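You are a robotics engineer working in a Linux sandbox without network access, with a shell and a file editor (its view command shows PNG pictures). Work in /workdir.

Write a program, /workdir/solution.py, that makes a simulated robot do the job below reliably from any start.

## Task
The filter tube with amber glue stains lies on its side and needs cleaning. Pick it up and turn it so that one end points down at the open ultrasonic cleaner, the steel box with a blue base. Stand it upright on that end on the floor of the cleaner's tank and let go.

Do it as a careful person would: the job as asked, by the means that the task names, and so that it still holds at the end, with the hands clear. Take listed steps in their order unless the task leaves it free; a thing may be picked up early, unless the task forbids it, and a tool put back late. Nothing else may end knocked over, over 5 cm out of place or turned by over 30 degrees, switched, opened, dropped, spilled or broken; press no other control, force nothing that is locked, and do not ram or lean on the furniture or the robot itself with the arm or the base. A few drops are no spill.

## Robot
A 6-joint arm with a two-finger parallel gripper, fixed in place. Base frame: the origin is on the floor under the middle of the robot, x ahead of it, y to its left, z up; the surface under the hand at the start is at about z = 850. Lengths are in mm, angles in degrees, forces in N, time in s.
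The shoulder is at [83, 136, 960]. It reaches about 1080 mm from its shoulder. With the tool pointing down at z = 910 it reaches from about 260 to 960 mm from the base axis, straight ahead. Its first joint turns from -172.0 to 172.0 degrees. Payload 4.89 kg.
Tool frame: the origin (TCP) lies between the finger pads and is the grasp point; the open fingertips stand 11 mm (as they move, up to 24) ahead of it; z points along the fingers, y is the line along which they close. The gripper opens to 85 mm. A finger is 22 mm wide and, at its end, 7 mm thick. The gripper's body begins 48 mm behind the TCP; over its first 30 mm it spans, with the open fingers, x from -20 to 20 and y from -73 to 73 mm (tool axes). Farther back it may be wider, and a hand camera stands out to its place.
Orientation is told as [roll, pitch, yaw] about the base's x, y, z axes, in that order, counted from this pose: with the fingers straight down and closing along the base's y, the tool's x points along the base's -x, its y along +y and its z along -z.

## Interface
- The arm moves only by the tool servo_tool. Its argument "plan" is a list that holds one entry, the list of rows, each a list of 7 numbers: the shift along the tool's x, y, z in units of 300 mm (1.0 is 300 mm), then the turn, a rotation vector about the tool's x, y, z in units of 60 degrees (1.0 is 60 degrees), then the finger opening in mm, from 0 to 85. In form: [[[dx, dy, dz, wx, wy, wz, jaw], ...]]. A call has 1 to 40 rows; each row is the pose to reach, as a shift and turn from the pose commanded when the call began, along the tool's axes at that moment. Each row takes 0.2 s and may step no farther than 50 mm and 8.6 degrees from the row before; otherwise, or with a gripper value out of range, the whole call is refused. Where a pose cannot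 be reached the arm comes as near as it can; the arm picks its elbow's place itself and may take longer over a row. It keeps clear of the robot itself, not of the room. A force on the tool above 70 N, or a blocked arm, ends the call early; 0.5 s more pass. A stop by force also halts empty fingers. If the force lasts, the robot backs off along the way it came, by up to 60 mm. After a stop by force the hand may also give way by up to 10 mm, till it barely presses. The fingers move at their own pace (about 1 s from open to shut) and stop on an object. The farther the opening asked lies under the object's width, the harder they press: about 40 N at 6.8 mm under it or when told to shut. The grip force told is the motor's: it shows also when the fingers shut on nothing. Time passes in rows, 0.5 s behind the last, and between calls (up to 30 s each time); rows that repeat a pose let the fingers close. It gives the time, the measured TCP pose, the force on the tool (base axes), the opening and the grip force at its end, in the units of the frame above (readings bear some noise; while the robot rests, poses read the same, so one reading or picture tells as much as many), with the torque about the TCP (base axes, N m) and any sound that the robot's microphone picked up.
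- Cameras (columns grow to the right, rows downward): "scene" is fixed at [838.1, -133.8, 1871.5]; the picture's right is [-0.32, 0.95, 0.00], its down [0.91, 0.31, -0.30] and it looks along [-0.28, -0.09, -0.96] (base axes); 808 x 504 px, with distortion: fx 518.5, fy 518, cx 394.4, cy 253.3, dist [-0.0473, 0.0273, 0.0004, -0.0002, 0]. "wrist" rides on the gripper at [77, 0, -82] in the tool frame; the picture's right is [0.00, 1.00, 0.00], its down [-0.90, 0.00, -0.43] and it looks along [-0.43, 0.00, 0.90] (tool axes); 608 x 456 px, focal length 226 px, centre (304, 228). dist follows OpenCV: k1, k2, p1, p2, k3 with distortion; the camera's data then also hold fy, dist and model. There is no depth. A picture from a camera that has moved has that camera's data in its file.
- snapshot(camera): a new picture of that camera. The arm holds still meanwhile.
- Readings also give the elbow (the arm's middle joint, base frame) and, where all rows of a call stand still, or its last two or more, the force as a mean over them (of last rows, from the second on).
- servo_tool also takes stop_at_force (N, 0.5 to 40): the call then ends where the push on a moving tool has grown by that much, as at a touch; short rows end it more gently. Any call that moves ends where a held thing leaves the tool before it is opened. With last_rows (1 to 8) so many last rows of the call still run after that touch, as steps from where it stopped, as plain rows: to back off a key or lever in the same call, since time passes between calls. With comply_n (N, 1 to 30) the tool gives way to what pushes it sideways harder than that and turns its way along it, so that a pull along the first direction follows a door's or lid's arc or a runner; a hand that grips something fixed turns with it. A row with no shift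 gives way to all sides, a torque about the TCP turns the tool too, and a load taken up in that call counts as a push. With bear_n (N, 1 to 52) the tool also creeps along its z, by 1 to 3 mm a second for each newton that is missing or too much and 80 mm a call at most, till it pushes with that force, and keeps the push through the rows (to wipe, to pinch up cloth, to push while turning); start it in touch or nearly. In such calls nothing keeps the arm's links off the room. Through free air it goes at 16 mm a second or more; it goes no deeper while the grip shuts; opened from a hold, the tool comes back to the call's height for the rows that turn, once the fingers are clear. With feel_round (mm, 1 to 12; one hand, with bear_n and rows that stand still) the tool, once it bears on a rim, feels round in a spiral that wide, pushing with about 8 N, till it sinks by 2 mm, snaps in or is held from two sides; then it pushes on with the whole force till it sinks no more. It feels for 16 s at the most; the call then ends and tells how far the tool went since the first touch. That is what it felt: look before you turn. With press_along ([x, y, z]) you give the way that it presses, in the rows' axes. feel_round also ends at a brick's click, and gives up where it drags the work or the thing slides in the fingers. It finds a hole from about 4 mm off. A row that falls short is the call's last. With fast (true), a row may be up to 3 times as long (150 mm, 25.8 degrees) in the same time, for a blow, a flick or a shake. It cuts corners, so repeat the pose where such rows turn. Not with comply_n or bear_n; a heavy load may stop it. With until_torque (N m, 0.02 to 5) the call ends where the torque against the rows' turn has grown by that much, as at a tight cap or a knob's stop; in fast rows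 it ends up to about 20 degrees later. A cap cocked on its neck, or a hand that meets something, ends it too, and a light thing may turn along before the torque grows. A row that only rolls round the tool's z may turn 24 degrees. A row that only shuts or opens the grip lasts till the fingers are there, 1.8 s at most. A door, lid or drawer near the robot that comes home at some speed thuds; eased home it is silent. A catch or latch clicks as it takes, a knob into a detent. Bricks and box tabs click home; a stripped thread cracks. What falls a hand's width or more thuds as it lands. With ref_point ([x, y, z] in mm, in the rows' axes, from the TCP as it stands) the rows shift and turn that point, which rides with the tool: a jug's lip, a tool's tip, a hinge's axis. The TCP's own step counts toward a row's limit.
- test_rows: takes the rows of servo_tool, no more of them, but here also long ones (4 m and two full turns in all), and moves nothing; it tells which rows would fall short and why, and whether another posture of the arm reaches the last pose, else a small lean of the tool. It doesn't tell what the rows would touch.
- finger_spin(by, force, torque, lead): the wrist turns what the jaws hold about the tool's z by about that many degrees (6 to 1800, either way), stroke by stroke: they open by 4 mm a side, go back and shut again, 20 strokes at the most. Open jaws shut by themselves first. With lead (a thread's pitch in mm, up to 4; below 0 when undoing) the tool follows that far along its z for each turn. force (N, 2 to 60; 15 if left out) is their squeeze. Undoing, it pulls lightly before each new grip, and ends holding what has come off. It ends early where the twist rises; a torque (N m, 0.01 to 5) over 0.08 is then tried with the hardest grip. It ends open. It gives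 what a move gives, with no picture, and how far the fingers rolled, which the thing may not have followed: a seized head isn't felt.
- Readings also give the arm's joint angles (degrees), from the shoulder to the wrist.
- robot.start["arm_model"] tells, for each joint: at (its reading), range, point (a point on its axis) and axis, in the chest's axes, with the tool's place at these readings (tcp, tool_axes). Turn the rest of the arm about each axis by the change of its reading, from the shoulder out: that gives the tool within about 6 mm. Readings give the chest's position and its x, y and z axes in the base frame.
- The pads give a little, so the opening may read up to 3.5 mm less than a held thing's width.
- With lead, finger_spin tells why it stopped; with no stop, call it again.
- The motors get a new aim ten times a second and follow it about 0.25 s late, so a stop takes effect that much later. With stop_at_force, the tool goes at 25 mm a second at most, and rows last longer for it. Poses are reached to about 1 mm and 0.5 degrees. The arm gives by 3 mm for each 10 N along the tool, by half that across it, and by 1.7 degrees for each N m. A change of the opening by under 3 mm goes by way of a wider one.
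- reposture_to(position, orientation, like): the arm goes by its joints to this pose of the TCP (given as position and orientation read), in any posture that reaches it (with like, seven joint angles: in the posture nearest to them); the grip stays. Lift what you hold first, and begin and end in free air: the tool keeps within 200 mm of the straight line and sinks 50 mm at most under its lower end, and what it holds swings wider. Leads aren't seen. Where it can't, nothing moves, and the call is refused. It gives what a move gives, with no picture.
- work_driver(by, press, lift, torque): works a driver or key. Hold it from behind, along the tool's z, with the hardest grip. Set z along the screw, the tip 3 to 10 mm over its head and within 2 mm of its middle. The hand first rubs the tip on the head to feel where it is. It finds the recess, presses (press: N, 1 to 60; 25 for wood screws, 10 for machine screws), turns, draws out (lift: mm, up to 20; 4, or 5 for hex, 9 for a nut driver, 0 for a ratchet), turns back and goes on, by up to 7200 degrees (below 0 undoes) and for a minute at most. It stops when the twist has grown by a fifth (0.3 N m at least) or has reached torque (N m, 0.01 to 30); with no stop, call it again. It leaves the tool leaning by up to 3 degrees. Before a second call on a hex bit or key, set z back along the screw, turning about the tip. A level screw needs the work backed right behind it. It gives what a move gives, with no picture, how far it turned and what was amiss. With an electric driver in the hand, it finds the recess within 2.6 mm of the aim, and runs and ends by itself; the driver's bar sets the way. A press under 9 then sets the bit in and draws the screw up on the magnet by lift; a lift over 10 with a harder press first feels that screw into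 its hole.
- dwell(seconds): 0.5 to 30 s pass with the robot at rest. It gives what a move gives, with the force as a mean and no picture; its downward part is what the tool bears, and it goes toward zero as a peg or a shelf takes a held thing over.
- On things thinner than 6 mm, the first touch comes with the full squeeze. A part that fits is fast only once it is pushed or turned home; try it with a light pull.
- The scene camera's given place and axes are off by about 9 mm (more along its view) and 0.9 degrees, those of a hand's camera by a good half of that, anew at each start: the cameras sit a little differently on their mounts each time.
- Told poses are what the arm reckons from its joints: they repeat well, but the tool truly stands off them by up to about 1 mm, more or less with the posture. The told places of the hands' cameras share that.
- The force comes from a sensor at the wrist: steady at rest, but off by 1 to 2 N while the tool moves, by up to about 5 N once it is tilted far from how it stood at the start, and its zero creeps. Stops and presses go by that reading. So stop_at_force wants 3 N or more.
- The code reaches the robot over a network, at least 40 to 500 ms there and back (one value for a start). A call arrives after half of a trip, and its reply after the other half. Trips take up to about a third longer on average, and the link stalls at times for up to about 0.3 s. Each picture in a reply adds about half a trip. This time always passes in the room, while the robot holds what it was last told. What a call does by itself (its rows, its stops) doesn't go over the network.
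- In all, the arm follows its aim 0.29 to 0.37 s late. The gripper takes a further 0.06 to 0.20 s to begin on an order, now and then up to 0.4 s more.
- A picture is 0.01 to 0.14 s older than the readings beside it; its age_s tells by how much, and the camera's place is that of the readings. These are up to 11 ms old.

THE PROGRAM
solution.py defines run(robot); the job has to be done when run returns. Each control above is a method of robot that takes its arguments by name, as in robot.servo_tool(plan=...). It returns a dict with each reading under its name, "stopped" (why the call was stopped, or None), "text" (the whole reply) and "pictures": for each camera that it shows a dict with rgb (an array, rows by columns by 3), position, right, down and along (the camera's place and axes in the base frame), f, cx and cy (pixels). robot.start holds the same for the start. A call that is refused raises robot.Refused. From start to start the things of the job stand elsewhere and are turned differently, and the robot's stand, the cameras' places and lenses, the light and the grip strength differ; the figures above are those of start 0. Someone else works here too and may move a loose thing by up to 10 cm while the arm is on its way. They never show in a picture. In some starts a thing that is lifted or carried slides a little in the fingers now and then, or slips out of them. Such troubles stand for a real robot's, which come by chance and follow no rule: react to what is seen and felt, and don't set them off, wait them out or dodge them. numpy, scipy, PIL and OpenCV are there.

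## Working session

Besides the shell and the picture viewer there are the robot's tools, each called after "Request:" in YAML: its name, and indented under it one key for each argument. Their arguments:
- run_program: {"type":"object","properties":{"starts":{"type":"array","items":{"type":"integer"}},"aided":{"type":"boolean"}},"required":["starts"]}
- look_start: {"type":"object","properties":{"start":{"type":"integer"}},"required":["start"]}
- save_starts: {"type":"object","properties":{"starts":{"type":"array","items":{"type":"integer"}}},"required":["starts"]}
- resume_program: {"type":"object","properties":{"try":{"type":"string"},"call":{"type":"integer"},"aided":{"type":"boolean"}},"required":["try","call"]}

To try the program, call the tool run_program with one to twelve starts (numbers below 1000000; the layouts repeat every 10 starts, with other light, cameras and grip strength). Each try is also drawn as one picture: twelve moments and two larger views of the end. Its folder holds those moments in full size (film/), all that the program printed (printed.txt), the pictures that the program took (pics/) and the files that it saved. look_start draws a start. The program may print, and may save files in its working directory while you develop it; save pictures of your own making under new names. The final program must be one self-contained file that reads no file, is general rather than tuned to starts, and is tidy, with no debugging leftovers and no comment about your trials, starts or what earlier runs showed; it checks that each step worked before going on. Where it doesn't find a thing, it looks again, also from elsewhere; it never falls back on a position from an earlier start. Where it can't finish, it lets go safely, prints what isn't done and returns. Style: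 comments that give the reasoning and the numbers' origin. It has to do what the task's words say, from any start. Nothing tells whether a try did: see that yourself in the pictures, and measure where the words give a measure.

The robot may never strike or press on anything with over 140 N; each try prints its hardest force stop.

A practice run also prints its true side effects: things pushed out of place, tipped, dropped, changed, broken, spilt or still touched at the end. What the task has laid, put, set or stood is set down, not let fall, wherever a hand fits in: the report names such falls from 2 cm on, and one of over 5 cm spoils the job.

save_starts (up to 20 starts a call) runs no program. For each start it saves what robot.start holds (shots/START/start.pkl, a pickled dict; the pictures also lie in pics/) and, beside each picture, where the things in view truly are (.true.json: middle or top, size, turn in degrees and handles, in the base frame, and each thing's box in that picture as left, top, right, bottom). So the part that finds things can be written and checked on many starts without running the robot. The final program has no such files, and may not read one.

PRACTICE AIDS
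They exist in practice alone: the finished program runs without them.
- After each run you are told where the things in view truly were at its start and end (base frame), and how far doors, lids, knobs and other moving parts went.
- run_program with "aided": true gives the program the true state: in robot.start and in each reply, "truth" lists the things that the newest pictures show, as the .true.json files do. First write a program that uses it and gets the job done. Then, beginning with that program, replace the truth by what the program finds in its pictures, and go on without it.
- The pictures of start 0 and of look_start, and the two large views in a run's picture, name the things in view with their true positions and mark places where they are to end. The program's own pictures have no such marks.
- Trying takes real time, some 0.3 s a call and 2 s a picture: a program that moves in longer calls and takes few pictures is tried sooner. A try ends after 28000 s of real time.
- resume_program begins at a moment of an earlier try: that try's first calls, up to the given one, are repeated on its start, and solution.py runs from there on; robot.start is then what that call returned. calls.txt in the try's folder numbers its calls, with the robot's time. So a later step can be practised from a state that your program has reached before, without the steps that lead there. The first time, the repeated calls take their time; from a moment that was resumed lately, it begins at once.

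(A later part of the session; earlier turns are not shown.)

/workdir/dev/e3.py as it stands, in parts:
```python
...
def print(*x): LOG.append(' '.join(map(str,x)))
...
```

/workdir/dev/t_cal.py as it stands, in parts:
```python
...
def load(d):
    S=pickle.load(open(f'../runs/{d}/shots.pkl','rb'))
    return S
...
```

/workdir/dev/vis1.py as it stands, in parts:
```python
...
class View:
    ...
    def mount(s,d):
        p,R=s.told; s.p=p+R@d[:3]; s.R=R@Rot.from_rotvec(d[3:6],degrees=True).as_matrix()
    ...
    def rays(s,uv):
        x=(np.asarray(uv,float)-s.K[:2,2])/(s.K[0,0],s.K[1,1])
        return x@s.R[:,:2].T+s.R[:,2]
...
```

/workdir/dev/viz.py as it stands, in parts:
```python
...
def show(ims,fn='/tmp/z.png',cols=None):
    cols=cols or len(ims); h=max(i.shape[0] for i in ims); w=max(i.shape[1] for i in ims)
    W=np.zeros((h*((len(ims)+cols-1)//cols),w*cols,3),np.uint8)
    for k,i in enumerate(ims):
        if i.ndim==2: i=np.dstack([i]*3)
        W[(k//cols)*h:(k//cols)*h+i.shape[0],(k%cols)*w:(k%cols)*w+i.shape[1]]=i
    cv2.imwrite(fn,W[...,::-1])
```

```bash
cd /workdir; ls; ls dev runs; cat dev/kin.py
```

```text
dev
pics
runs
shots
solution.py
start0
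dev:
e1.py
e2.py
e3.py
kin.py
lib0.py
plan0.py
t_cal.py
vis1.py
viz.py

runs:
002_start7
003_start7
004_start7
005_start0
005_start1
005_start2
006_start12
006_start3
006_start4
006_start5
006_start6
006_start8
006_start9
import numpy as np, pickle, cv2
from scipy.spatial.transform import Rotation as Rot
UP=np.array([0,0,1.])
def pose_of(r):
    return np.array(r['position'],float), Rot.from_euler('xyz',r['orientation'],degrees=True).as_matrix()@np.diag([-1.,1,-1])
def unit(v):
    v=np.asarray(v,float); return v/np.linalg.norm(v)
def frame(z,x):
    z=unit(z); x=np.asarray(x,float); x=unit(x-z*(x@z)); return np.column_stack([x,np.cross(z,x),z])
def level(a): return np.array([np.cos(np.radians(a)),np.sin(np.radians(a)),0.])
def heading(v): return np.degrees(np.arctan2(v[1],v[0]))
def leaning(head,t,cam=1):
    """cam=+1: camera on the side the fingers lean toward (on top); -1: underneath"""
    h=level(head); t=np.radians(t)
    return frame(h*np.sin(t)-UP*np.cos(t), cam*(h*np.cos(t)+UP*np.sin(t)))
class Kin:
    def __init__(s,start):
        m=start['arm_model']; use=[0,1,3,4,5,6]
        pt=np.array(m['point'],float)[use]+start['chest position']; ax=np.array(m['axis'],float)[use]
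        s.limits=np.array(m['range'],float)[use]
        n=ax[1]; flat=lambda v:v-n*(v@n)
        s.base=np.array([pt[0,0],pt[0,1],pt[1,2]])
        s.upper=np.linalg.norm(flat(pt[2]-pt[1])); s.fore=np.linalg.norm(flat(pt[3]-pt[2]))
        s.side=(pt[4]-pt[0])@n
        tcp=np.array(m['tcp'])+start['chest position']
        s.link=(pt[4]-tcp)@ax[4]; s.hand=(tcp-pt[4])@ax[5]
    def chain(s,q):
        a=np.radians(q); f=level(q[0]); n=np.cross(UP,f)
        elbow=s.base+s.upper*(f*np.sin(a[1])+UP*np.cos(a[1]))
        w1=elbow+s.fore*(f*np.sin(a[1]+a[2])+UP*np.cos(a[1]+a[2]))
        ph=a[1]+a[2]-a[3]; e=f*np.cos(ph)-UP*np.sin(ph)
        z=n*np.cos(a[4])+np.cross(n,e)*np.sin(a[4])
        x=-e*np.cos(a[5])-np.cross(z,e)*np.sin(a[5])
        w2=w1+s.side*n+s.link*e
        return dict(n=n,e=e,elbow=elbow,w1=w1,w2=w2,p=w2+s.hand*z,R=np.column_stack([x,np.cross(z,x),z]))
    def pose(s,q):
        c=s.chain(q); return c['p'],c['R']
    def joints(s,p,R,margin=2):
        z=R[:,2]; w=p-s.hand*z-s.base; r=np.hypot(w[0],w[1])
        if r<s.side+50: return None
        q1=heading(w)-np.degrees(np.arcsin(s.side/r)); f=level(q1); n=np.cross(UP,f)
        if abs(z@n)>0.97: return None
        e=unit(np.cross(z,n)); w1=w-s.link*e; a,b=w1@f,w1[2]
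        c=(a*a+b*b-s.upper**2-s.fore**2)/(2*s.upper*s.fore)
        if abs(c)>1: return None
        q3=np.arccos(c); q2=np.arctan2(a,b)-np.arctan2(s.fore*np.sin(q3),s.upper+s.fore*c)
        q=np.degrees([np.radians(q1),q2,q3,q2+q3-np.arctan2(-e[2],e@f),np.arccos(z@n),np.arctan2(-R[:,0]@np.cross(z,e),-R[:,0]@e)])
        if np.any(q<s.limits[:,0]+margin) or np.any(q>s.limits[:,1]-margin): return None
        return q
class Arm:
    def __init__(s,robot):
        s.r=robot; s.last=robot.start; s.jaw=85.; s.shots=[]; s.k=Kin(robot.start); s.cmd=pose_of(s.last)
    @property
    def pose(s): return pose_of(s.last)
    def follow(s,poses,**kw):
        for i in range(0,len(poses),40):
            p0,R0=s.cmd; part=poses[i:i+40]
            rows=[[*map(float,R0.T@(p-p0)/300),*map(float,Rot.from_matrix(R0.T@R).as_rotvec(degrees=True)/60),float(s.jaw)] for p,R in part]
            s.last=l=s.r.servo_tool(plan=[rows],**kw)
            p,R=s.pose; pt,Rt=part[-1]
            ep,ea=np.linalg.norm(p-pt),np.degrees(Rot.from_matrix(R.T@Rt).magnitude())
            s.cmd=(p,R) if l['stopped'] or ep>1.5 or ea>.7 else part[-1]
            extra=[x for x in l['text'].split('\n') if not x.startswith(('clock','position','orient','ft_f','torque','width','grip_f','joint','elbow','chest','truth'))]
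            print('t%.1f'%l['clock'],l['position'],'err %.1f %.1f'%(ep,ea),'F',l['ft_force'],'T',l['torque'],'w',l['width'],l['grip_force'],extra)
            if l['stopped']: break
        return l
    def line(s,p,R=None,step=30,astep=7,**kw):
        p0,R0=s.cmd; R=R0 if R is None else R; p=np.asarray(p,float)
        w=Rot.from_matrix(R0.T@R).as_rotvec()
        n=int(max(1,np.ceil(np.linalg.norm(p-p0)/step),np.ceil(np.degrees(np.linalg.norm(w))/astep)))
        P=[(p0+(p-p0)*k/n,R0@Rot.from_rotvec(w*k/n).as_matrix()) for k in range(1,n+1)]
        return s.follow(P if kw else P+P[-1:],**kw)
    def swing(s,p,R,step=35,astep=7):
        q0=s.k.joints(*s.cmd,margin=-5); q1=s.k.joints(np.asarray(p,float),R)
        if q1 is None: print('UNREACHABLE',p); return None
        n=2
        while True:
            P=[s.k.pose(q0+(q1-q0)*t) for t in np.linspace(0,1,n)]
            if all(np.linalg.norm(a[0]-b[0])<step and np.degrees(Rot.from_matrix(a[1].T@b[1]).magnitude())<astep for a,b in zip(P,P[1:])): break
            n+=1
        return s.follow(P[1:]+P[-1:])
    def grip(s,w):
        s.jaw=w; return s.follow([s.cmd]*2)
    def snap(s,cam,tag=''):
        r=s.r.snapshot(camera=cam)
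        s.shots.append(dict(cam=cam,tag=tag,pic=r['pictures'][cam],truth=r.get('truth'),last={k:v for k,v in s.last.items() if k!='pictures'}))
        return r
    def save(s):
        pickle.dump(s.shots,open('shots.pkl','wb'))
```

```bash
cd /workdir/dev; cat plan0.py; cat e3.py
```

```text
def box_points(lo,hi,step=12):
    g=[np.linspace(a,b,int(np.ceil((b-a)/step))+1) for a,b in zip(lo,hi)]
    P=np.stack(np.meshgrid(*g),-1).reshape(-1,3)
    return P[np.any((P==lo)|(P==hi),1)]
def hand_points(w):
    h=w/2; tip=np.sqrt(57.5**2-(h-5.7)**2)-33
    P=[box_points((-14,-14,-14),(14,14,14))@Rot.from_euler('y',-25.5,degrees=True).as_matrix().T+(81,0,-101),
       box_points((37,-7,-128),(68,7,-103)),box_points((-58,-18,-125),(-34,18,-87)),box_points((-20,-38,-90),(20,38,-48))]
    a=np.radians(np.arange(0,360,20))
    P+=[np.column_stack([38*np.cos(a),38*np.sin(a),np.full(18,z)]) for z in (-140,-122,-105,-88)]
    F=np.vstack([box_points((-11,h,tip-38),(11,h+7.5,tip)),box_points((-8,h+7,tip-38),(8,h+13,tip-7)),
                 box_points((-20,h,-78),(20,max(h+31,64),tip-55)),box_points((-20,h,tip-55),(20,h+31,tip-38))])
    return np.vstack(P+[F,F*(1,-1,1)])
def arm_balls(k,c):
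    n,e,z=c['n'],c['e'],c['R'][:,2]; w=c['w1']+k.side*n
    seg=[(c['elbow']+7*n,c['w1']+7*n,12),(c['w1']-15*n,w,6),(w-20*e,c['w2'],5),(c['w2']-20*z,c['w2']+75*z,4)]
    return np.vstack([np.linspace(a,b,m) for a,b,m in seg])
def box_dist(P,lo,hi):
    d=np.maximum(np.subtract(lo,P),P-hi)
    return np.linalg.norm(np.maximum(d,0),axis=-1)+np.minimum(d.max(-1),0)
class Cleaner:
    def __init__(s,xy,yaw):
        s.c=np.array([xy[0],xy[1],1044.]); s.yaw=yaw; s.R=np.column_stack([level(yaw),level(yaw+90),UP])
    def dist(s,P):
        L=(P-s.c)@s.R
        body=np.maximum(box_dist(L,(-95,-85,-194),(95,85,0)),-box_dist(L,(-75,-68,-98),(75,68,500)))
        a=np.radians(102.5); d=L-(0,85,3); M=np.column_stack([d[:,0],-d[:,1]*np.cos(a)+d[:,2]*np.sin(a),d[:,1]*np.sin(a)+d[:,2]*np.cos(a)])
        return np.minimum(body,box_dist(M,(-96,0,-9),(96,172,25)))
def gap(k,q,cl,H,ceil=None):
    c=k.chain(q); P=H@c['R'].T+c['p']; B=arm_balls(k,c)
    g=min(cl.dist(P).min(),cl.dist(B).min()-45-10)
    if ceil is not None: g=min(g,P[:,2].min()-ceil,B[:,2].min()-45-ceil)
    return g
def place_pose(ct,at,spot,head):
    # tool pose that stands the tube (middle ct, axis at, tool frame) with its foot on spot
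    A=frame(at,[0,0,1.]); W=frame(-UP,level(head)); R=W@A.T
    return spot+57*UP-R@ct,R
def plan_place(k,cl,ct,at,qnow):
    H=hand_points(50); best=None
    for head in np.arange(0,360,10)+cl.yaw:
        for fw in (0,10,20,30):
          for sd in (-15,0,15):
            spot=cl.c-98*UP+fw*level(head)+sd*level(head+90)
            if np.any(np.abs((spot-cl.c)@cl.R)[:2]>(40,33)): continue
            p,R=place_pose(ct,at,spot,head)
            qs=[k.joints(p+d,R,6) for d in (0*UP,125*UP,-60*R[:,2]+20*UP)]
            if any(q is None for q in qs): continue
            g=min(gap(k,q,cl,H) for q in qs)
            sc=min(g,14)-0.02*np.abs(qs[0]-qnow)[[0,4]].sum()-0.05*np.hypot(fw,sd)
            if best is None or sc>best[0]: best=(sc,g,head,fw,sd,p,R,qs[0])
    print('place',np.round(best[:5],1),np.round(best[7]))
    return best[5:7]
def route(k,q0,q1,cl,H):
    def ok(a,b):
        n=int(np.abs(b-a).max()/4)+2
        return all(gap(k,a+(b-a)*t,cl,H,1040)>15 for t in np.linspace(0,1,n)[1:-1])
    if ok(q0,q1): return [q1]
    rng=np.random.default_rng(0)
    for i in range(300):
        v=q0+(q1-q0)*rng.uniform(.2,.8,6)+rng.normal(0,5+i/6,6)
        if np.all(v>k.limits[:,0]+5) and np.all(v<k.limits[:,1]-5) and 15<v[4]<165 and ok(q0,v) and ok(v,q1): print('via',i); return [v,q1]
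    print('NO ROUTE'); return [q1]
def travel(a,p,R,cl,H):
    q0=a.k.joints(*a.cmd,margin=-5); q1=a.k.joints(np.asarray(p,float),R)
    if q1 is None: print('UNREACH',p); return
    for q in route(a.k,q0,q1,cl,H): r=a.swing(*a.k.pose(q))
    return r
def thing(r,n):
    for x in r.get('truth') or []:
        if x['name']==n: return x
import builtins
LOG=[]
def print(*x): LOG.append(' '.join(map(str,x)))
def run(robot):
    a=Arm(robot)
    try: job(a,robot)
    finally:
        a.save(); open('log.txt','w').write('\n'.join(LOG))
        builtins.print([l[:6]+l[l.rfind('[')-1:][:70] for l in LOG if 'leant' in l or 'LOST' in l or 'MOVED' in l or 'UNREA' in l or 'NO ROU' in l][:5])
def job(a,robot):
    known={}
    def look(cam,tag):
        r=a.snap(cam,tag)
        for n in ('used filter screen','ultrasonic cleaner','steel parts tray'):
            t=thing(r,n)
            if t:
                if n=='used filter screen' or n not in known or known[n]['centre']!=t['centre']:
                    p,R=a.pose; print('   ',tag,n,t['centre'],t['yaw'],t['tilt'],t['foot_top_z'],np.round(R.T@(t['centre']-p),1))
                known[n]=t
    look('scene','start'); look('wrist','start')
    def tube():
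        t=known['used filter screen']; T=np.array(t['centre']); h=t['yaw']-90
        if level(h)@T<0: h+=180
        return T,h,level(h),level(h+90)
    T,h,u,v=tube()
    a.line(a.cmd[0]*[1,1,0]+1270*UP)
    g=T*[1,1,0]+550*v-130*u; hh=heading(g)
    a.swing(g-190*level(hh)+1290*UP,leaning(hh,0,-1)); look('wrist','c0')
    c=known['ultrasonic cleaner']; cl=Cleaner(c['centre'],c['yaw']); H=hand_points(85)
    travel(a,cl.c-110*level(hh)+225*UP,leaning(hh,20,1) if a.k.joints(cl.c-110*level(hh)+225*UP,leaning(hh,20,1)) is not None else leaning(hh-15,20,1),cl,H); look('wrist','c1'); look('scene','c1')
    T0=T*[1,1,0]
    for tag,p,R in (('s0',T0-170*u+1220*UP,leaning(h,0,-1)),('s1',T0-150*u+30*v+1190*UP,leaning(h+90,10,1)),('s2',T0-170*u+1150*UP,leaning(h+10,25,1))):
        travel(a,p,R,cl,H); look('wrist',tag)
        a.line(p+45*v); look('wrist',tag+'v')
        a.line(p-45*u); look('wrist',tag+'u')
    lean=26 if np.hypot(*T[:2])>950 else 32
    for attempt in range(4):
        T,h,u,v=tube()
        a.jaw=85
        a.swing(T*[1,1,0]-45*u+960*UP,leaning(h,lean,1)); look('wrist','v4')
        T,h,u,v=tube()
        G=T-42*u+18*UP
        a.jaw=40
        a.line(G+30*UP+1*v,leaning(h,lean,1)); a.grip(40); look('wrist','v5')
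        if np.linalg.norm(tube()[0]-T)>3 or abs(tube()[1]-h)>3:
            print('MOVED',tube()[:2]); a.line(G+100*UP); continue
        a.line(G+1*UP+1*v,stop_at_force=6,step=4)
        a.line(G+1*UP+10*v,stop_at_force=6,step=4)
        a.line(G-8*UP+10*v,stop_at_force=4,step=2)
        a.line(a.cmd[0]+1.5*UP)
        look('wrist','at')
        a.grip(0); look('wrist','gripped')
        p,R=a.pose; ct=R.T@(known['used filter screen']['centre']-p); at=R.T@u
        r=a.line(p+40*UP,step=15); look('wrist','lifted')
        if r['width']>20: r=a.line(p+250*UP); look('wrist','lifted')
        if r['width']>20:
            c=known['ultrasonic cleaner']; cl=Cleaner(c['centre'],c['yaw'])
            P,R=plan_place(a.k,cl,ct,at,a.k.joints(*a.cmd))
            H=np.vstack([hand_points(29),ct+np.outer([0,30,57],at)])
            hp=level(heading(R[:,2]))
            r=travel(a,P+230*UP-60*hp,R@Rot.from_euler('y',25,degrees=True).as_matrix(),cl,H) or r; look('wrist','pre')
        if r['width']>20 and not r['stopped']:
            r=a.swing(P+135*UP,R); look('wrist','over'); look('scene','over')
        if r['width']>20 and not r['stopped']: break
        print('LOST',r['text'][-300:]); a.grip(85); robot.dwell(seconds=2); look('scene','lost'); look('wrist','lost'); return
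    a.line(P+25*UP,step=20); look('wrist','in')
    a.line(P-25*UP,stop_at_force=4,step=2); look('scene','down')
    a.grip(55)
    p,R=a.cmd
    a.line(p-60*R[:,2]+20*UP,step=10); look('wrist','back')
    a.line(p-60*R[:,2]+150*UP); look('wrist','back2')
    ph=heading(R[:,2])
    a.swing(cl.c+200*UP-70*level(ph),leaning(ph,25,-1)); look('wrist','check'); look('scene','end')
```

```bash
cd /workdir/dev; cat vis1.py; cat t_cal.py; cat viz.py; cat lib0.py | head -80
```

```text
import numpy as np, cv2
from scipy.spatial.transform import Rotation as Rot
from scipy.optimize import least_squares
UP=np.array([0,0,1.])
class View:
    def __init__(s,pic,jaw=None):
        s.rgb=np.ascontiguousarray(pic['rgb']); s.h,s.w=s.rgb.shape[:2]
        s.K=np.array([[pic['f'],0,pic['cx']],[0,pic.get('fy',pic['f']),pic['cy']],[0,0,1.]])
        if 'dist' in pic: s.rgb=cv2.undistort(s.rgb,s.K,np.array(pic['dist'],float))
        U,_,Vt=np.linalg.svd(np.column_stack([pic['right'],pic['down'],pic['along']]))
        s.told=(np.array(pic['position'],float),U@Vt); s.mount(np.zeros(6))
        s.free=np.ones((s.h,s.w),bool)
        if jaw is not None: s.free=~hand_mask(jaw,s)
        s.grey=cv2.cvtColor(s.rgb,cv2.COLOR_RGB2GRAY).astype(np.float32)
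    def mount(s,d):
        p,R=s.told; s.p=p+R@d[:3]; s.R=R@Rot.from_rotvec(d[3:6],degrees=True).as_matrix()
    def pix(s,P):
        c=(np.asarray(P)-s.p)@s.R
        return c[...,:2]/np.maximum(c[...,2:],1e-3)*(s.K[0,0],s.K[1,1])+s.K[:2,2]
    def rays(s,uv):
        x=(np.asarray(uv,float)-s.K[:2,2])/(s.K[0,0],s.K[1,1])
        return x@s.R[:,:2].T+s.R[:,2]
    def hit(s,uv,z):
        r=s.rays(uv); return s.p+r*((z-s.p[2])/r[...,2])[...,None]
    def plane(s,z):
        return s.K@s.R.T@np.column_stack([(1,0,0),(0,1,0),(0,0,z)-s.p])
    def flat(s,img,z,corner,n,mm):
        H=s.plane(z)@np.array([[mm,0,corner[0]],[0,mm,corner[1]],[0,0,1.]])
        return cv2.warpPerspective(img,H,n,flags=cv2.INTER_LINEAR|cv2.WARP_INVERSE_MAP)
def hand_mask(jaw,v):
    m=np.zeros((v.h,v.w),np.uint8)
    x=jaw/2*1.8+6
    half=[(x-22,305),(x-16,252),(x+42,252),(x+70,305),(x+150,330),(320,410),(320,460),(0,460),(0,355),(x-22,355)]
    for sg in (-1,1): cv2.fillPoly(m,[np.array([(304+sg*a,b) for a,b in half],np.int32)],1)
    return m>0
def calibrate(views,mid,bench=850.,prior=2.):
    x=np.zeros(7); mm=2.; n=360; corner=np.asarray(mid[:2])-n*mm/2; r=11
    for reach in (12,4):
        F=[]
        for v in views:
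            v.mount(x); g=np.log(v.grey+20)
            f=v.flat(cv2.GaussianBlur(g,(0,0),.7),bench+x[6],corner,(n,n),mm)
            ok=v.flat(v.free.astype(np.float32),bench+x[6],corner,(n,n),mm)>.99
            F.append((cv2.GaussianBlur(f,(0,0),.8)-cv2.GaussianBlur(f,(0,0),4),cv2.erode(ok.astype(np.uint8),np.ones((2*(r+reach)+7,)*2),borderValue=0)))
        pairs=[]
        for i in range(len(views)):
            for j in range(i):
                A=[]
                for b in range(0,n,12):
                    for a in range(0,n,12):
                        if not(F[i][1][b,a] and F[j][1][b,a]): continue
                        R=r+reach
                        c=cv2.matchTemplate(F[j][0][b-R:b+R+1,a-R:a+R+1],F[i][0][b-r:b+r+1,a-r:a+r+1],cv2.TM_CCOEFF_NORMED)
                        _,top,_,(u,w)=cv2.minMaxLoc(c)
                        if top<.6 or min(u,w)<1 or max(u,w)>2*reach-1: continue
                        du=(c[w,u+1]-c[w,u-1])/2/(2*top-c[w,u+1]-c[w,u-1]+1e-9); dw=(c[w+1,u]-c[w-1,u])/2/(2*top-c[w+1,u]-c[w-1,u]+1e-9)
                        A.append((a,b,a+u+du-reach,b+w+dw-reach))
                if A:
                    A=np.array(A)*mm+np.tile(corner,2); z=np.full((len(A),1),bench+x[6])
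                    pairs.append((views[i],views[j],views[i].pix(np.hstack([A[:,:2],z])),views[j].pix(np.hstack([A[:,2:],z]))))
        def miss(x):
            for v in views: v.mount(x)
            return np.concatenate([(a.hit(p,bench+x[6])-b.hit(q,bench+x[6]))[:,:2].ravel() for a,b,p,q in pairs]+[x/[8,8,8,1,1,1,prior]])
        for sc in ((4,1.5,.7) if reach>5 else (.7,.5)):
            x=least_squares(miss,x,loss='cauchy',f_scale=sc).x
        e=np.hypot(*miss(x)[:-7].reshape(-1,2).T)
    return x,(e<1.2).sum(),len(e),np.median(e)
from vis1 import *
import pickle,time,glob
np.set_printoptions(precision=2,suppress=True,linewidth=150)
def load(d):
    S=pickle.load(open(f'../runs/{d}/shots.pkl','rb'))
    return S
def tr(s,n='used filter screen'):
    for x in s['truth'] or []:
        if x['name']==n: return x
if __name__=='__main__':
  for d in ['006_start%d'%i for i in (3,4,5,6,8,9,12)]:
    S=load(d); W={}
    for s in S:
        if s['cam']=='wrist': W.setdefault(s['tag'],s)
    T=tr(S[0])['centre']
    for tags,pr in ((('s0','s1','s2'),30),(('s0','s1','s2'),.05),(('s0v','s1u','s2u','v4'),30),(('s0v','s1u','s2u','v4'),.05)):
        t=time.time()
        V=[View(W[k]['pic'],85) for k in tags]
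        print(d,pr,*calibrate(V,T,prior=pr),'%.1fs'%(time.time()-t))
from lib0 import *
def proj(pic,P):
    P=np.atleast_2d(np.asarray(P,float))
    R=np.array([pic['right'],pic['down'],pic['along']]); c=(P-np.array(pic['position']))@R.T
    x,y=c[:,0]/c[:,2],c[:,1]/c[:,2]
    if 'dist' in pic:
        k1,k2,p1,p2,k3=pic['dist']; r2=x*x+y*y; g=1+k1*r2+k2*r2**2+k3*r2**3
        x,y=x*g+2*p1*x*y+p2*(r2+2*x*x), y*g+p1*(r2+2*y*y)+2*p2*x*y
    return np.column_stack([pic['f']*x+pic['cx'],pic.get('fy',pic['f'])*y+pic['cy']])
def rectify(pic,o,ex,ey,xr,yr,s=4,grid=10,gamma=1):
    xs=np.arange(xr[0],xr[1],1/s); ys=np.arange(yr[0],yr[1],1/s)
    X,Y=np.meshgrid(xs,ys)
    uv=proj(pic,np.asarray(o)+X.reshape(-1,1)*ex+Y.reshape(-1,1)*ey).astype(np.float32)
    im=cv2.remap(np.ascontiguousarray(pic['rgb']),uv[:,0].reshape(X.shape),uv[:,1].reshape(X.shape),cv2.INTER_CUBIC)
    im=(255*(im/255.)**gamma).astype(np.uint8)
    if grid:
        ov=im.copy()
        for x in range(int(np.ceil(xr[0]/grid)*grid),int(xr[1]),grid):
            u=int((x-xr[0])*s); cv2.line(ov,(u,0),(u,im.shape[0]),(255,0,0) if x%(5*grid)==0 else (255,255,0),1)
            if x%(2*grid)==0: cv2.putText(im,str(x),(u+1,12),0,.4,(255,0,255));cv2.putText(ov,str(x),(u+1,12),0,.4,(255,0,255))
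        for y in range(int(np.ceil(yr[0]/grid)*grid),int(yr[1]),grid):
            u=int((y-yr[0])*s); cv2.line(ov,(0,u),(im.shape[1],u),(255,0,0) if y%(5*grid)==0 else (255,255,0),1)
            if y%(2*grid)==0: cv2.putText(im,str(y),(1,u-1),0,.4,(255,0,255));cv2.putText(ov,str(y),(1,u-1),0,.4,(255,0,255))
        im=cv2.addWeighted(im,.6,ov,.4,0)
    return im
def show(ims,fn='/tmp/z.png',cols=None):
    cols=cols or len(ims); h=max(i.shape[0] for i in ims); w=max(i.shape[1] for i in ims)
    W=np.zeros((h*((len(ims)+cols-1)//cols),w*cols,3),np.uint8)
    for k,i in enumerate(ims):
        if i.ndim==2: i=np.dstack([i]*3)
        W[(k//cols)*h:(k//cols)*h+i.shape[0],(k%cols)*w:(k%cols)*w+i.shape[1]]=i
    cv2.imwrite(fn,W[...,::-1])
import numpy as np, pickle, cv2
from scipy.spatial.transform import Rotation as Rot
R0=np.diag([-1.,1,-1])
def pose_of(r):
    return np.array(r['position'],float), Rot.from_euler('xyz',r['orientation'],degrees=True).as_matrix()@R0
def unit(v):
    v=np.asarray(v,float); return v/np.linalg.norm(v)
def frame(z,x):
    z=unit(z); x=np.asarray(x,float); x=unit(x-z*(x@z)); return np.column_stack([x,np.cross(z,x),z])
def hz(a): return np.array([np.cos(np.radians(a)),np.sin(np.radians(a)),0.])
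Z=np.array([0,0,1.])
def tilted(head,t):
    # fingers lean by t toward heading; camera behind (t=0: camera at -heading)
    h=hz(head); t=np.radians(t)
    return frame(h*np.sin(t)-Z*np.cos(t), -h*np.cos(t)-Z*np.sin(t))
class Arm:
    def __init__(s,robot):
        s.r=robot; s.last=robot.start; s.jaw=85.; s.shots=[]
    @property
    def pose(s): return pose_of(s.last)
    def go(s,p,R=None,jaw=None,step=40,astep=7,**kw):
        p0,Ra=s.pose
        if R is None: R=Ra
        if jaw is not None: s.jaw=jaw
        d=Ra.T@(np.asarray(p,float)-p0); w=Rot.from_matrix(Ra.T@R).as_rotvec(degrees=True)
        n=int(max(1,np.ceil(np.linalg.norm(d)/step),np.ceil(np.linalg.norm(w)/astep)))
        n=min(n,39)
        rows=[[*(d*k/n/300),*(w*k/n/60),s.jaw] for k in range(1,n+1)]
        if 'stop_at_force' not in kw: rows.append(rows[-1])
        s.last=s.r.servo_tool(plan=[[[float(x) for x in r] for r in rows]],**kw)
        l=s.last
        print('go',np.round(p,1),'->',l['position'],l['orientation'],'F',l['ft_force'],'w',l['width'],'q',l['joint angles'],l['stopped'],list(l.get('pictures',{})))
        return l
    def snap(s,cam,tag=''):
        r=s.r.snapshot(camera=cam)
        s.shots.append(dict(cam=cam,tag=tag,pic=r['pictures'][cam],reply={k:v for k,v in r.items() if k!='pictures'},last={k:v for k,v in s.last.items() if k!='pictures'}))
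        return r
    def save(s):
        pickle.dump(s.shots,open('shots.pkl','wb'))
```

View /workdir/start0/pics/000_scene.png

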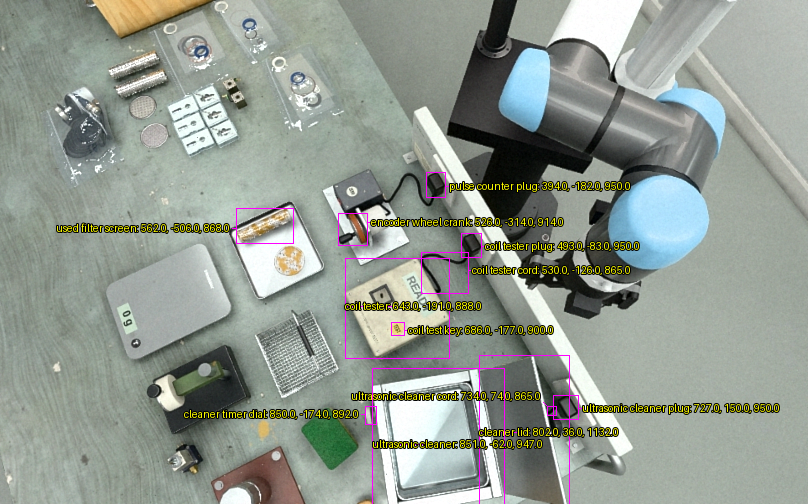

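```bash
cd /workdir/dev; cat > t_show.py <<'E'
import sys
from t_cal import *
from viz import show
d=sys.argv[1]; S=load(d); W={}
for s in S: W.setdefault(s['cam'][0]+':'+s['tag'],s)
ims=[]
for k in sys.argv[3:]:
    im=np.ascontiguousarray(W[k]['pic']['rgb']).copy(); cv2.putText(im,k,(5,20),0,.7,(255,0,255),2); ims.append(im)
show(ims,cols=int(sys.argv[2]))
E
python t_show.py 006_start4 3 w:c0 w:c1 w:s0 w:s1 w:s2 w:v4 w:v5 w:at w:gripped
```

```text
(no output)
```

View /tmp/z.png

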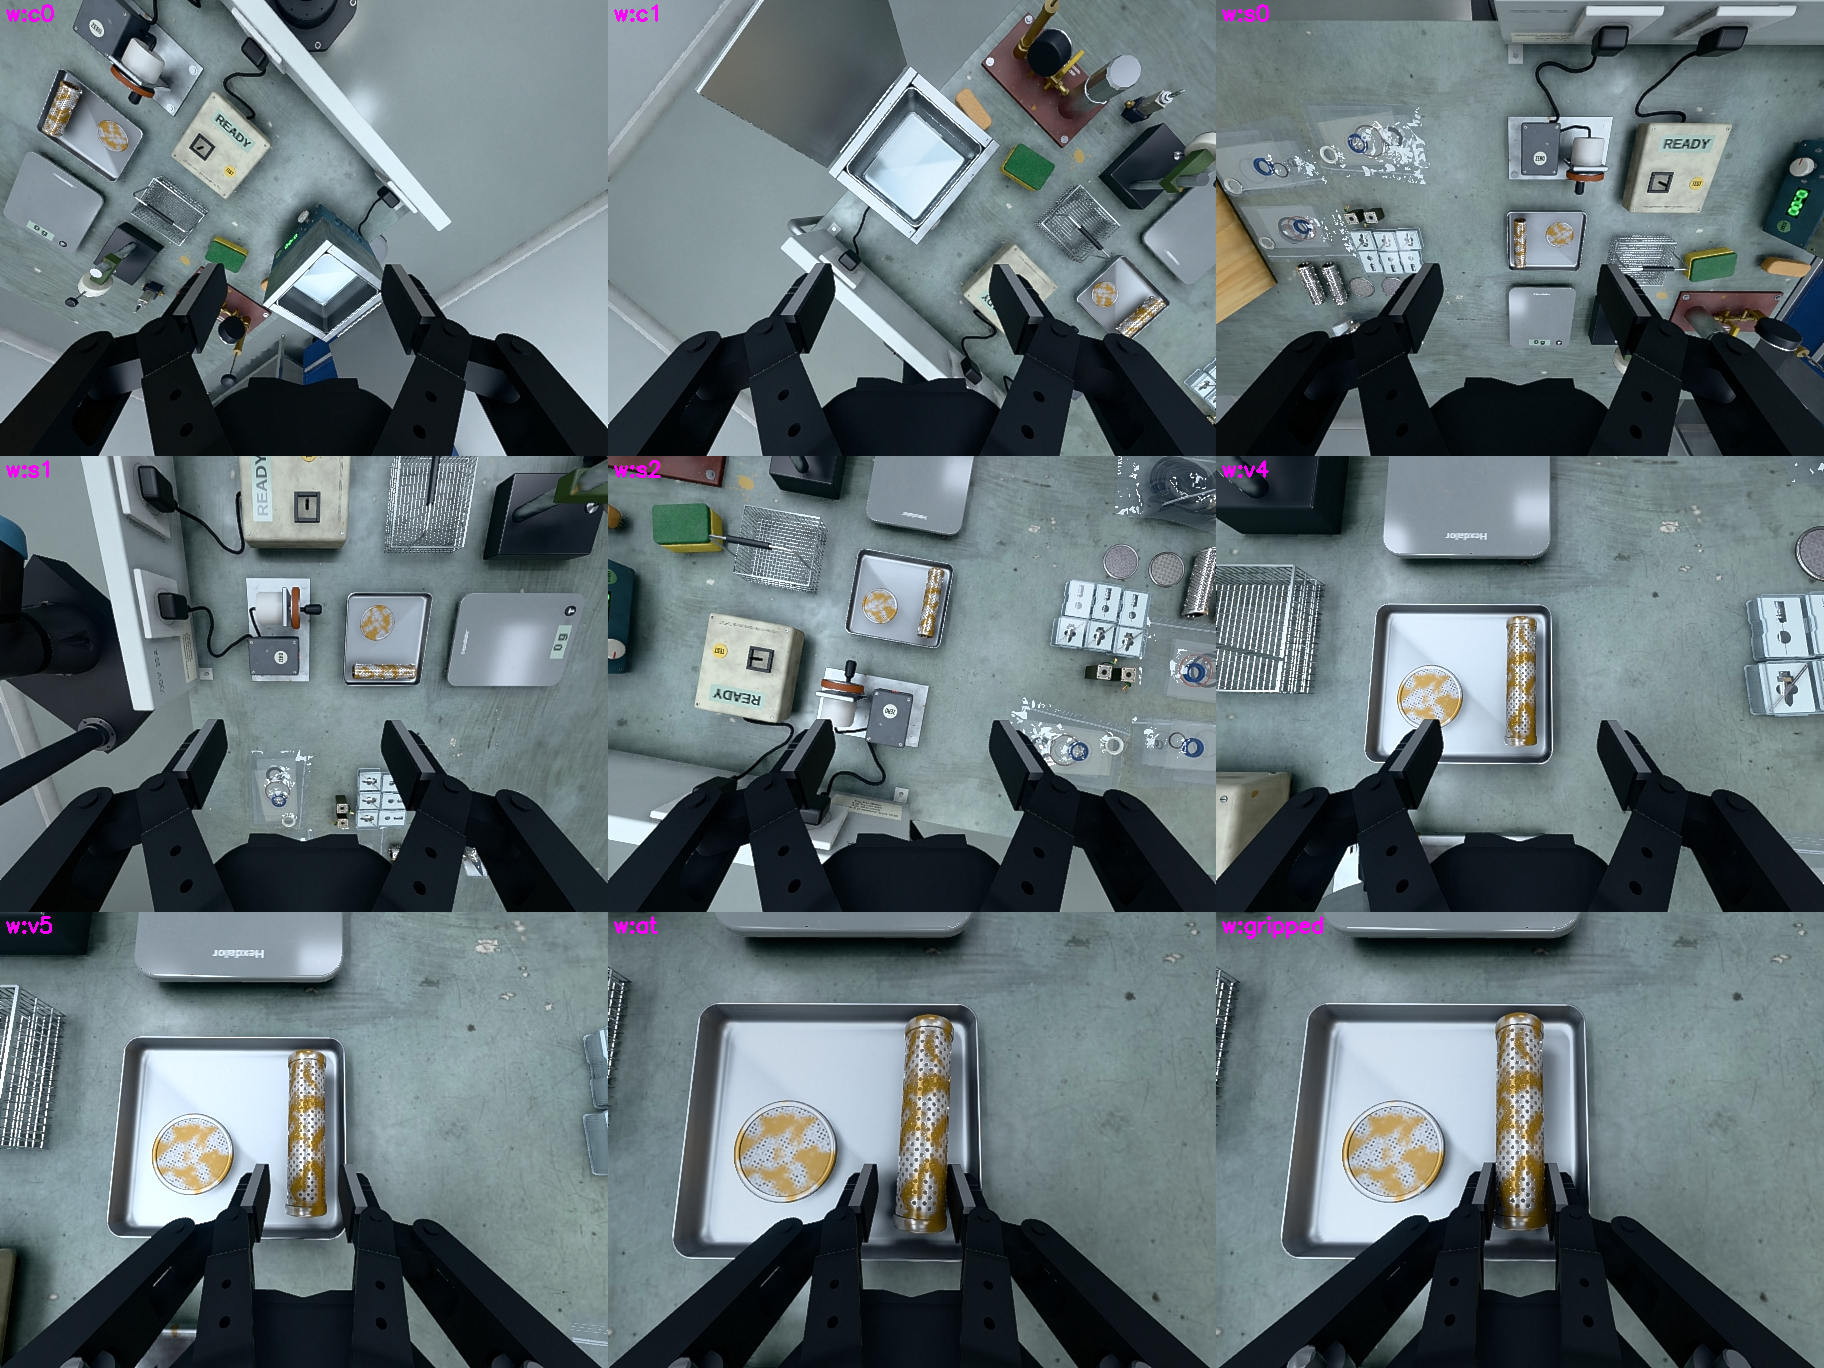

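```bash
cd /workdir/dev; python - <<'E'
import pickle,glob
for i in range(20):
    s=pickle.load(open(f'../shots/{i}/start.pkl','rb'))
    w=s['pictures']['wrist']; c=s['pictures']['scene']
    print(i,{k:v for k,v in w.items() if k in('f','fy','cx','cy','dist','model')},w['rgb'].shape,'|',{k:v for k,v in c.items() if k in('f','model')},c['rgb'].shape,s['position'],s['orientation'])
E
cat > t_ba.py <<'E'
from t_cal import *
sift=cv2.SIFT_create(1500,contrastThreshold=.015)
def feats(v):
    k,d=sift.detectAndCompute(v.grey.astype(np.uint8),cv2.erode(v.free.astype(np.uint8),np.ones((9,9))))
    return np.array([p.pt for p in k])-.25,d
def meet(a,b,p,q):
    r,s=a.rays(p),b.rays(q); n=np.cross(r,s); d=b.p-a.p; nn=(n*n).sum(1)
    t=(np.cross(d,s)*n).sum(1)/nn; u=(np.cross(d,r)*n).sum(1)/nn
    return (a.p+r*t[:,None]+b.p+s*u[:,None])/2,n@d/np.sqrt(nn),np.hypot(t,u)/a.K[0,0]
def cal(V,use_bench=True):
    F=[feats(v) for v in V]; P=[]
    for i in range(len(V)):
        for j in range(i):
            if np.linalg.norm(V[i].p-V[j].p)<60: continue
            m=cv2.BFMatcher().knnMatch(F[i][1],F[j][1],2)
            m=np.array([(a.queryIdx,a.trainIdx) for a,b in m if a.distance<.8*b.distance])
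            p,q=F[i][0][m[:,0]],F[j][0][m[:,1]]
            X,g,s=meet(V[i],V[j],p,q); ok=(np.abs(g)<25)&(X[:,2]>800)&(X[:,2]<1100)
            P.append((V[i],V[j],p[ok],q[ok]))
    def res(x):
        for v in V: v.mount(x)
        M=[meet(*p) for p in P]
        return [np.concatenate([m[k] for m in M]) for k in range(3)]
    x=np.zeros(6)
    for c in (5,2,.7,.5):
        def f(x):
            X,g,s=res(x); e=g/s
            return np.r_[np.sign(e)*c*np.sqrt(np.log1p((e/c)**2)),x/[6,6,6,.6,.6,.6]]
        x=least_squares(f,x).x
    X,g,s=res(x); e=np.abs(g/s); z=X[e<.7,2]
    h,b=np.histogram(z,np.arange(830,900,.5)); h=np.convolve(h,[1,2,3,2,1],'same')
    return x,len(e),np.median(e).round(2),b[h.argmax()]+.25,z
if __name__=='__main__':
  import matplotlib; matplotlib.use('Agg'); import matplotlib.pyplot as plt
  fig,ax=plt.subplots(7,1,figsize=(10,12))
  for n,d in enumerate(['006_start%d'%i for i in (3,4,5,6,8,9,12)]):
    S=load(d); W={}
    for s in S:
        if s['cam']=='wrist': W.setdefault(s['tag'],s)
    for tags in (('c0','c1','s0','s1','s2','v4'),('s0v','s1u','s2u','v4'),('s0u','s1v','s2v','c0','c1')):
        t=time.time()
        V=[View(W[k]['pic'],85) for k in tags]
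        r=cal(V); print(d,*r[:4],'%.1fs'%(time.time()-t))
        ax[n].hist(r[4],np.arange(830,900,.5),histtype='step')
  plt.savefig('/tmp/z.png')
E
python t_ba.py
```

```text
0 {'f': 226.0, 'cx': 304.0, 'cy': 228.0} (456, 608, 3) | {'f': 518.5, 'model': 'radial'} (504, 808, 3) [603.4, 44.2, 1165.6] [0.0, 0.0, 0.0]
1 {'f': 226.0, 'cx': 304.0, 'cy': 228.0} (456, 608, 3) | {'f': 459.0, 'model': 'radial'} (504, 808, 3) [460.1, 115.1, 1235.8] [0.0, -0.1, 0.0]
2 {'f': 226.0, 'cx': 304.0, 'cy': 228.0} (456, 608, 3) | {'f': 654.1, 'model': 'radial'} (504, 808, 3) [480.6, -210.8, 1240.0] [-0.1, 0.0, 0.0]
3 {'f': 226.0, 'cx': 304.0, 'cy': 228.0} (456, 608, 3) | {'f': 460.9, 'model': 'radial'} (504, 808, 3) [557.5, -53.8, 1160.7] [-0.1, 0.0, 0.0]
4 {'f': 226.0, 'cx': 304.0, 'cy': 228.0} (456, 608, 3) | {'f': 400.9, 'model': 'radial'} (504, 808, 3) [458.3, 122.9, 1257.3] [0.0, 0.0, 0.0]
5 {'f': 226.0, 'cx': 304.0, 'cy': 228.0} (456, 608, 3) | {'f': 600.3, 'model': 'radial'} (504, 808, 3) [360.5, -308.2, 1256.1] [0.0, 0.0, 0.0]
6 {'f': 226.0, 'cx': 304.0, 'cy': 228.0} (456, 608, 3) | {'f': 496.3, 'model': 'radial'} (504, 808, 3) [483.3, 103.2, 1247.9] [0.1, 0.0, 0.0]
7 {'f': 226.0, 'cx': 304.0, 'cy': 228.0} (456, 608, 3) | {'f': 598.0, 'model': 'radial'} (504, 808, 3) [536.3, -163.2, 1166.6] [0.0, -0.1, -0.1]
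8 {'f': 226.0, 'cx': 304.0, 'cy': 228.0} (456, 608, 3) | {'f': 649.5, 'model': 'radial'} (504, 808, 3) [470.8, 57.1, 1250.4] [-0.1, -0.1, 0.1]
9 {'f': 226.0, 'cx': 304.0, 'cy': 228.0} (456, 608, 3) | {'f': 567.5, 'model': 'radial'} (504, 808, 3) [258.8, 397.3, 1193.6] [0.0, 0.0, 0.0]
10 {'f': 226.0, 'cx': 304.0, 'cy': 228.0} (456, 608, 3) | {'f': 654.1, 'model': 'radial'} (504, 808, 3) [540.2, -107.7, 1210.0] [0.0, 0.0, 0.0]
11 {'f': 226.0, 'cx': 304.0, 'cy': 228.0} (456, 608, 3) | {'f': 654.1, 'model': 'radial'} (504, 808, 3) [378.2, -356.0, 1166.6] [0.0, 0.0, 0.0]
12 {'f': 226.0, 'cx': 304.0, 'cy': 228.0} (456, 608, 3) | {'f': 494.2, 'model': 'radial'} (504, 808, 3) [473.9, -25.3, 1256.0] [0.0, 0.0, 0.0]
13 {'f': 226.0, 'cx': 304.0, 'cy': 228.0} (456, 608, 3) | {'f': 463.7, 'model': 'radial'} (504, 808, 3) [514.6, -244.5, 1171.9] [0.0, 0.0, 0.0]
14 {'f': 226.0, 'cx': 304.0, 'cy': 228.0} (456, 608, 3) | {'f': 395.6, 'model': 'radial'} (504, 808, 3) [506.4, 68.8, 1247.7] [0.0, 0.0, 0.0]
15 {'f': 226.0, 'cx': 304.0, 'cy': 228.0} (456, 608, 3) | {'f': 654.1, 'model': 'radial'} (504, 808, 3) [554.1, -83.8, 1208.1] [0.0, 0.0, 0.0]
16 {'f': 226.0, 'cx': 304.0, 'cy': 228.0} (456, 608, 3) | {'f': 530.4, 'model': 'radial'} (504, 808, 3) [365.5, 424.8, 1196.3] [0.1, 0.0, 0.1]
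17 {'f': 226.0, 'cx': 304.0, 'cy': 228.0} (456, 608, 3) | {'f': 501.7, 'model': 'radial'} (504, 808, 3) [503.3, -126.8, 1230.4] [0.0, 0.0, 0.0]
18 {'f': 226.0, 'cx': 304.0, 'cy': 228.0} (456, 608, 3) | {'f': 439.4, 'model': 'radial'} (504, 808, 3) [321.3, 348.0, 1250.9] [0.0, 0.1, 0.0]
19 {'f': 226.0, 'cx': 304.0, 'cy': 228.0} (456, 608, 3) | {'f': 654.1, 'model': 'radial'} (504, 808, 3) [560.1, 14.1, 1194.1] [0.0, 0.0, 0.0]Traceback (most recent call last):
  File "/workdir/dev/t_ba.py", line 34, in <module>
    import matplotlib; matplotlib.use('Agg'); import matplotlib.pyplot as plt
    ^^^^^^^^^^^^^^^^^
ModuleNotFoundError: No module named 'matplotlib'
```

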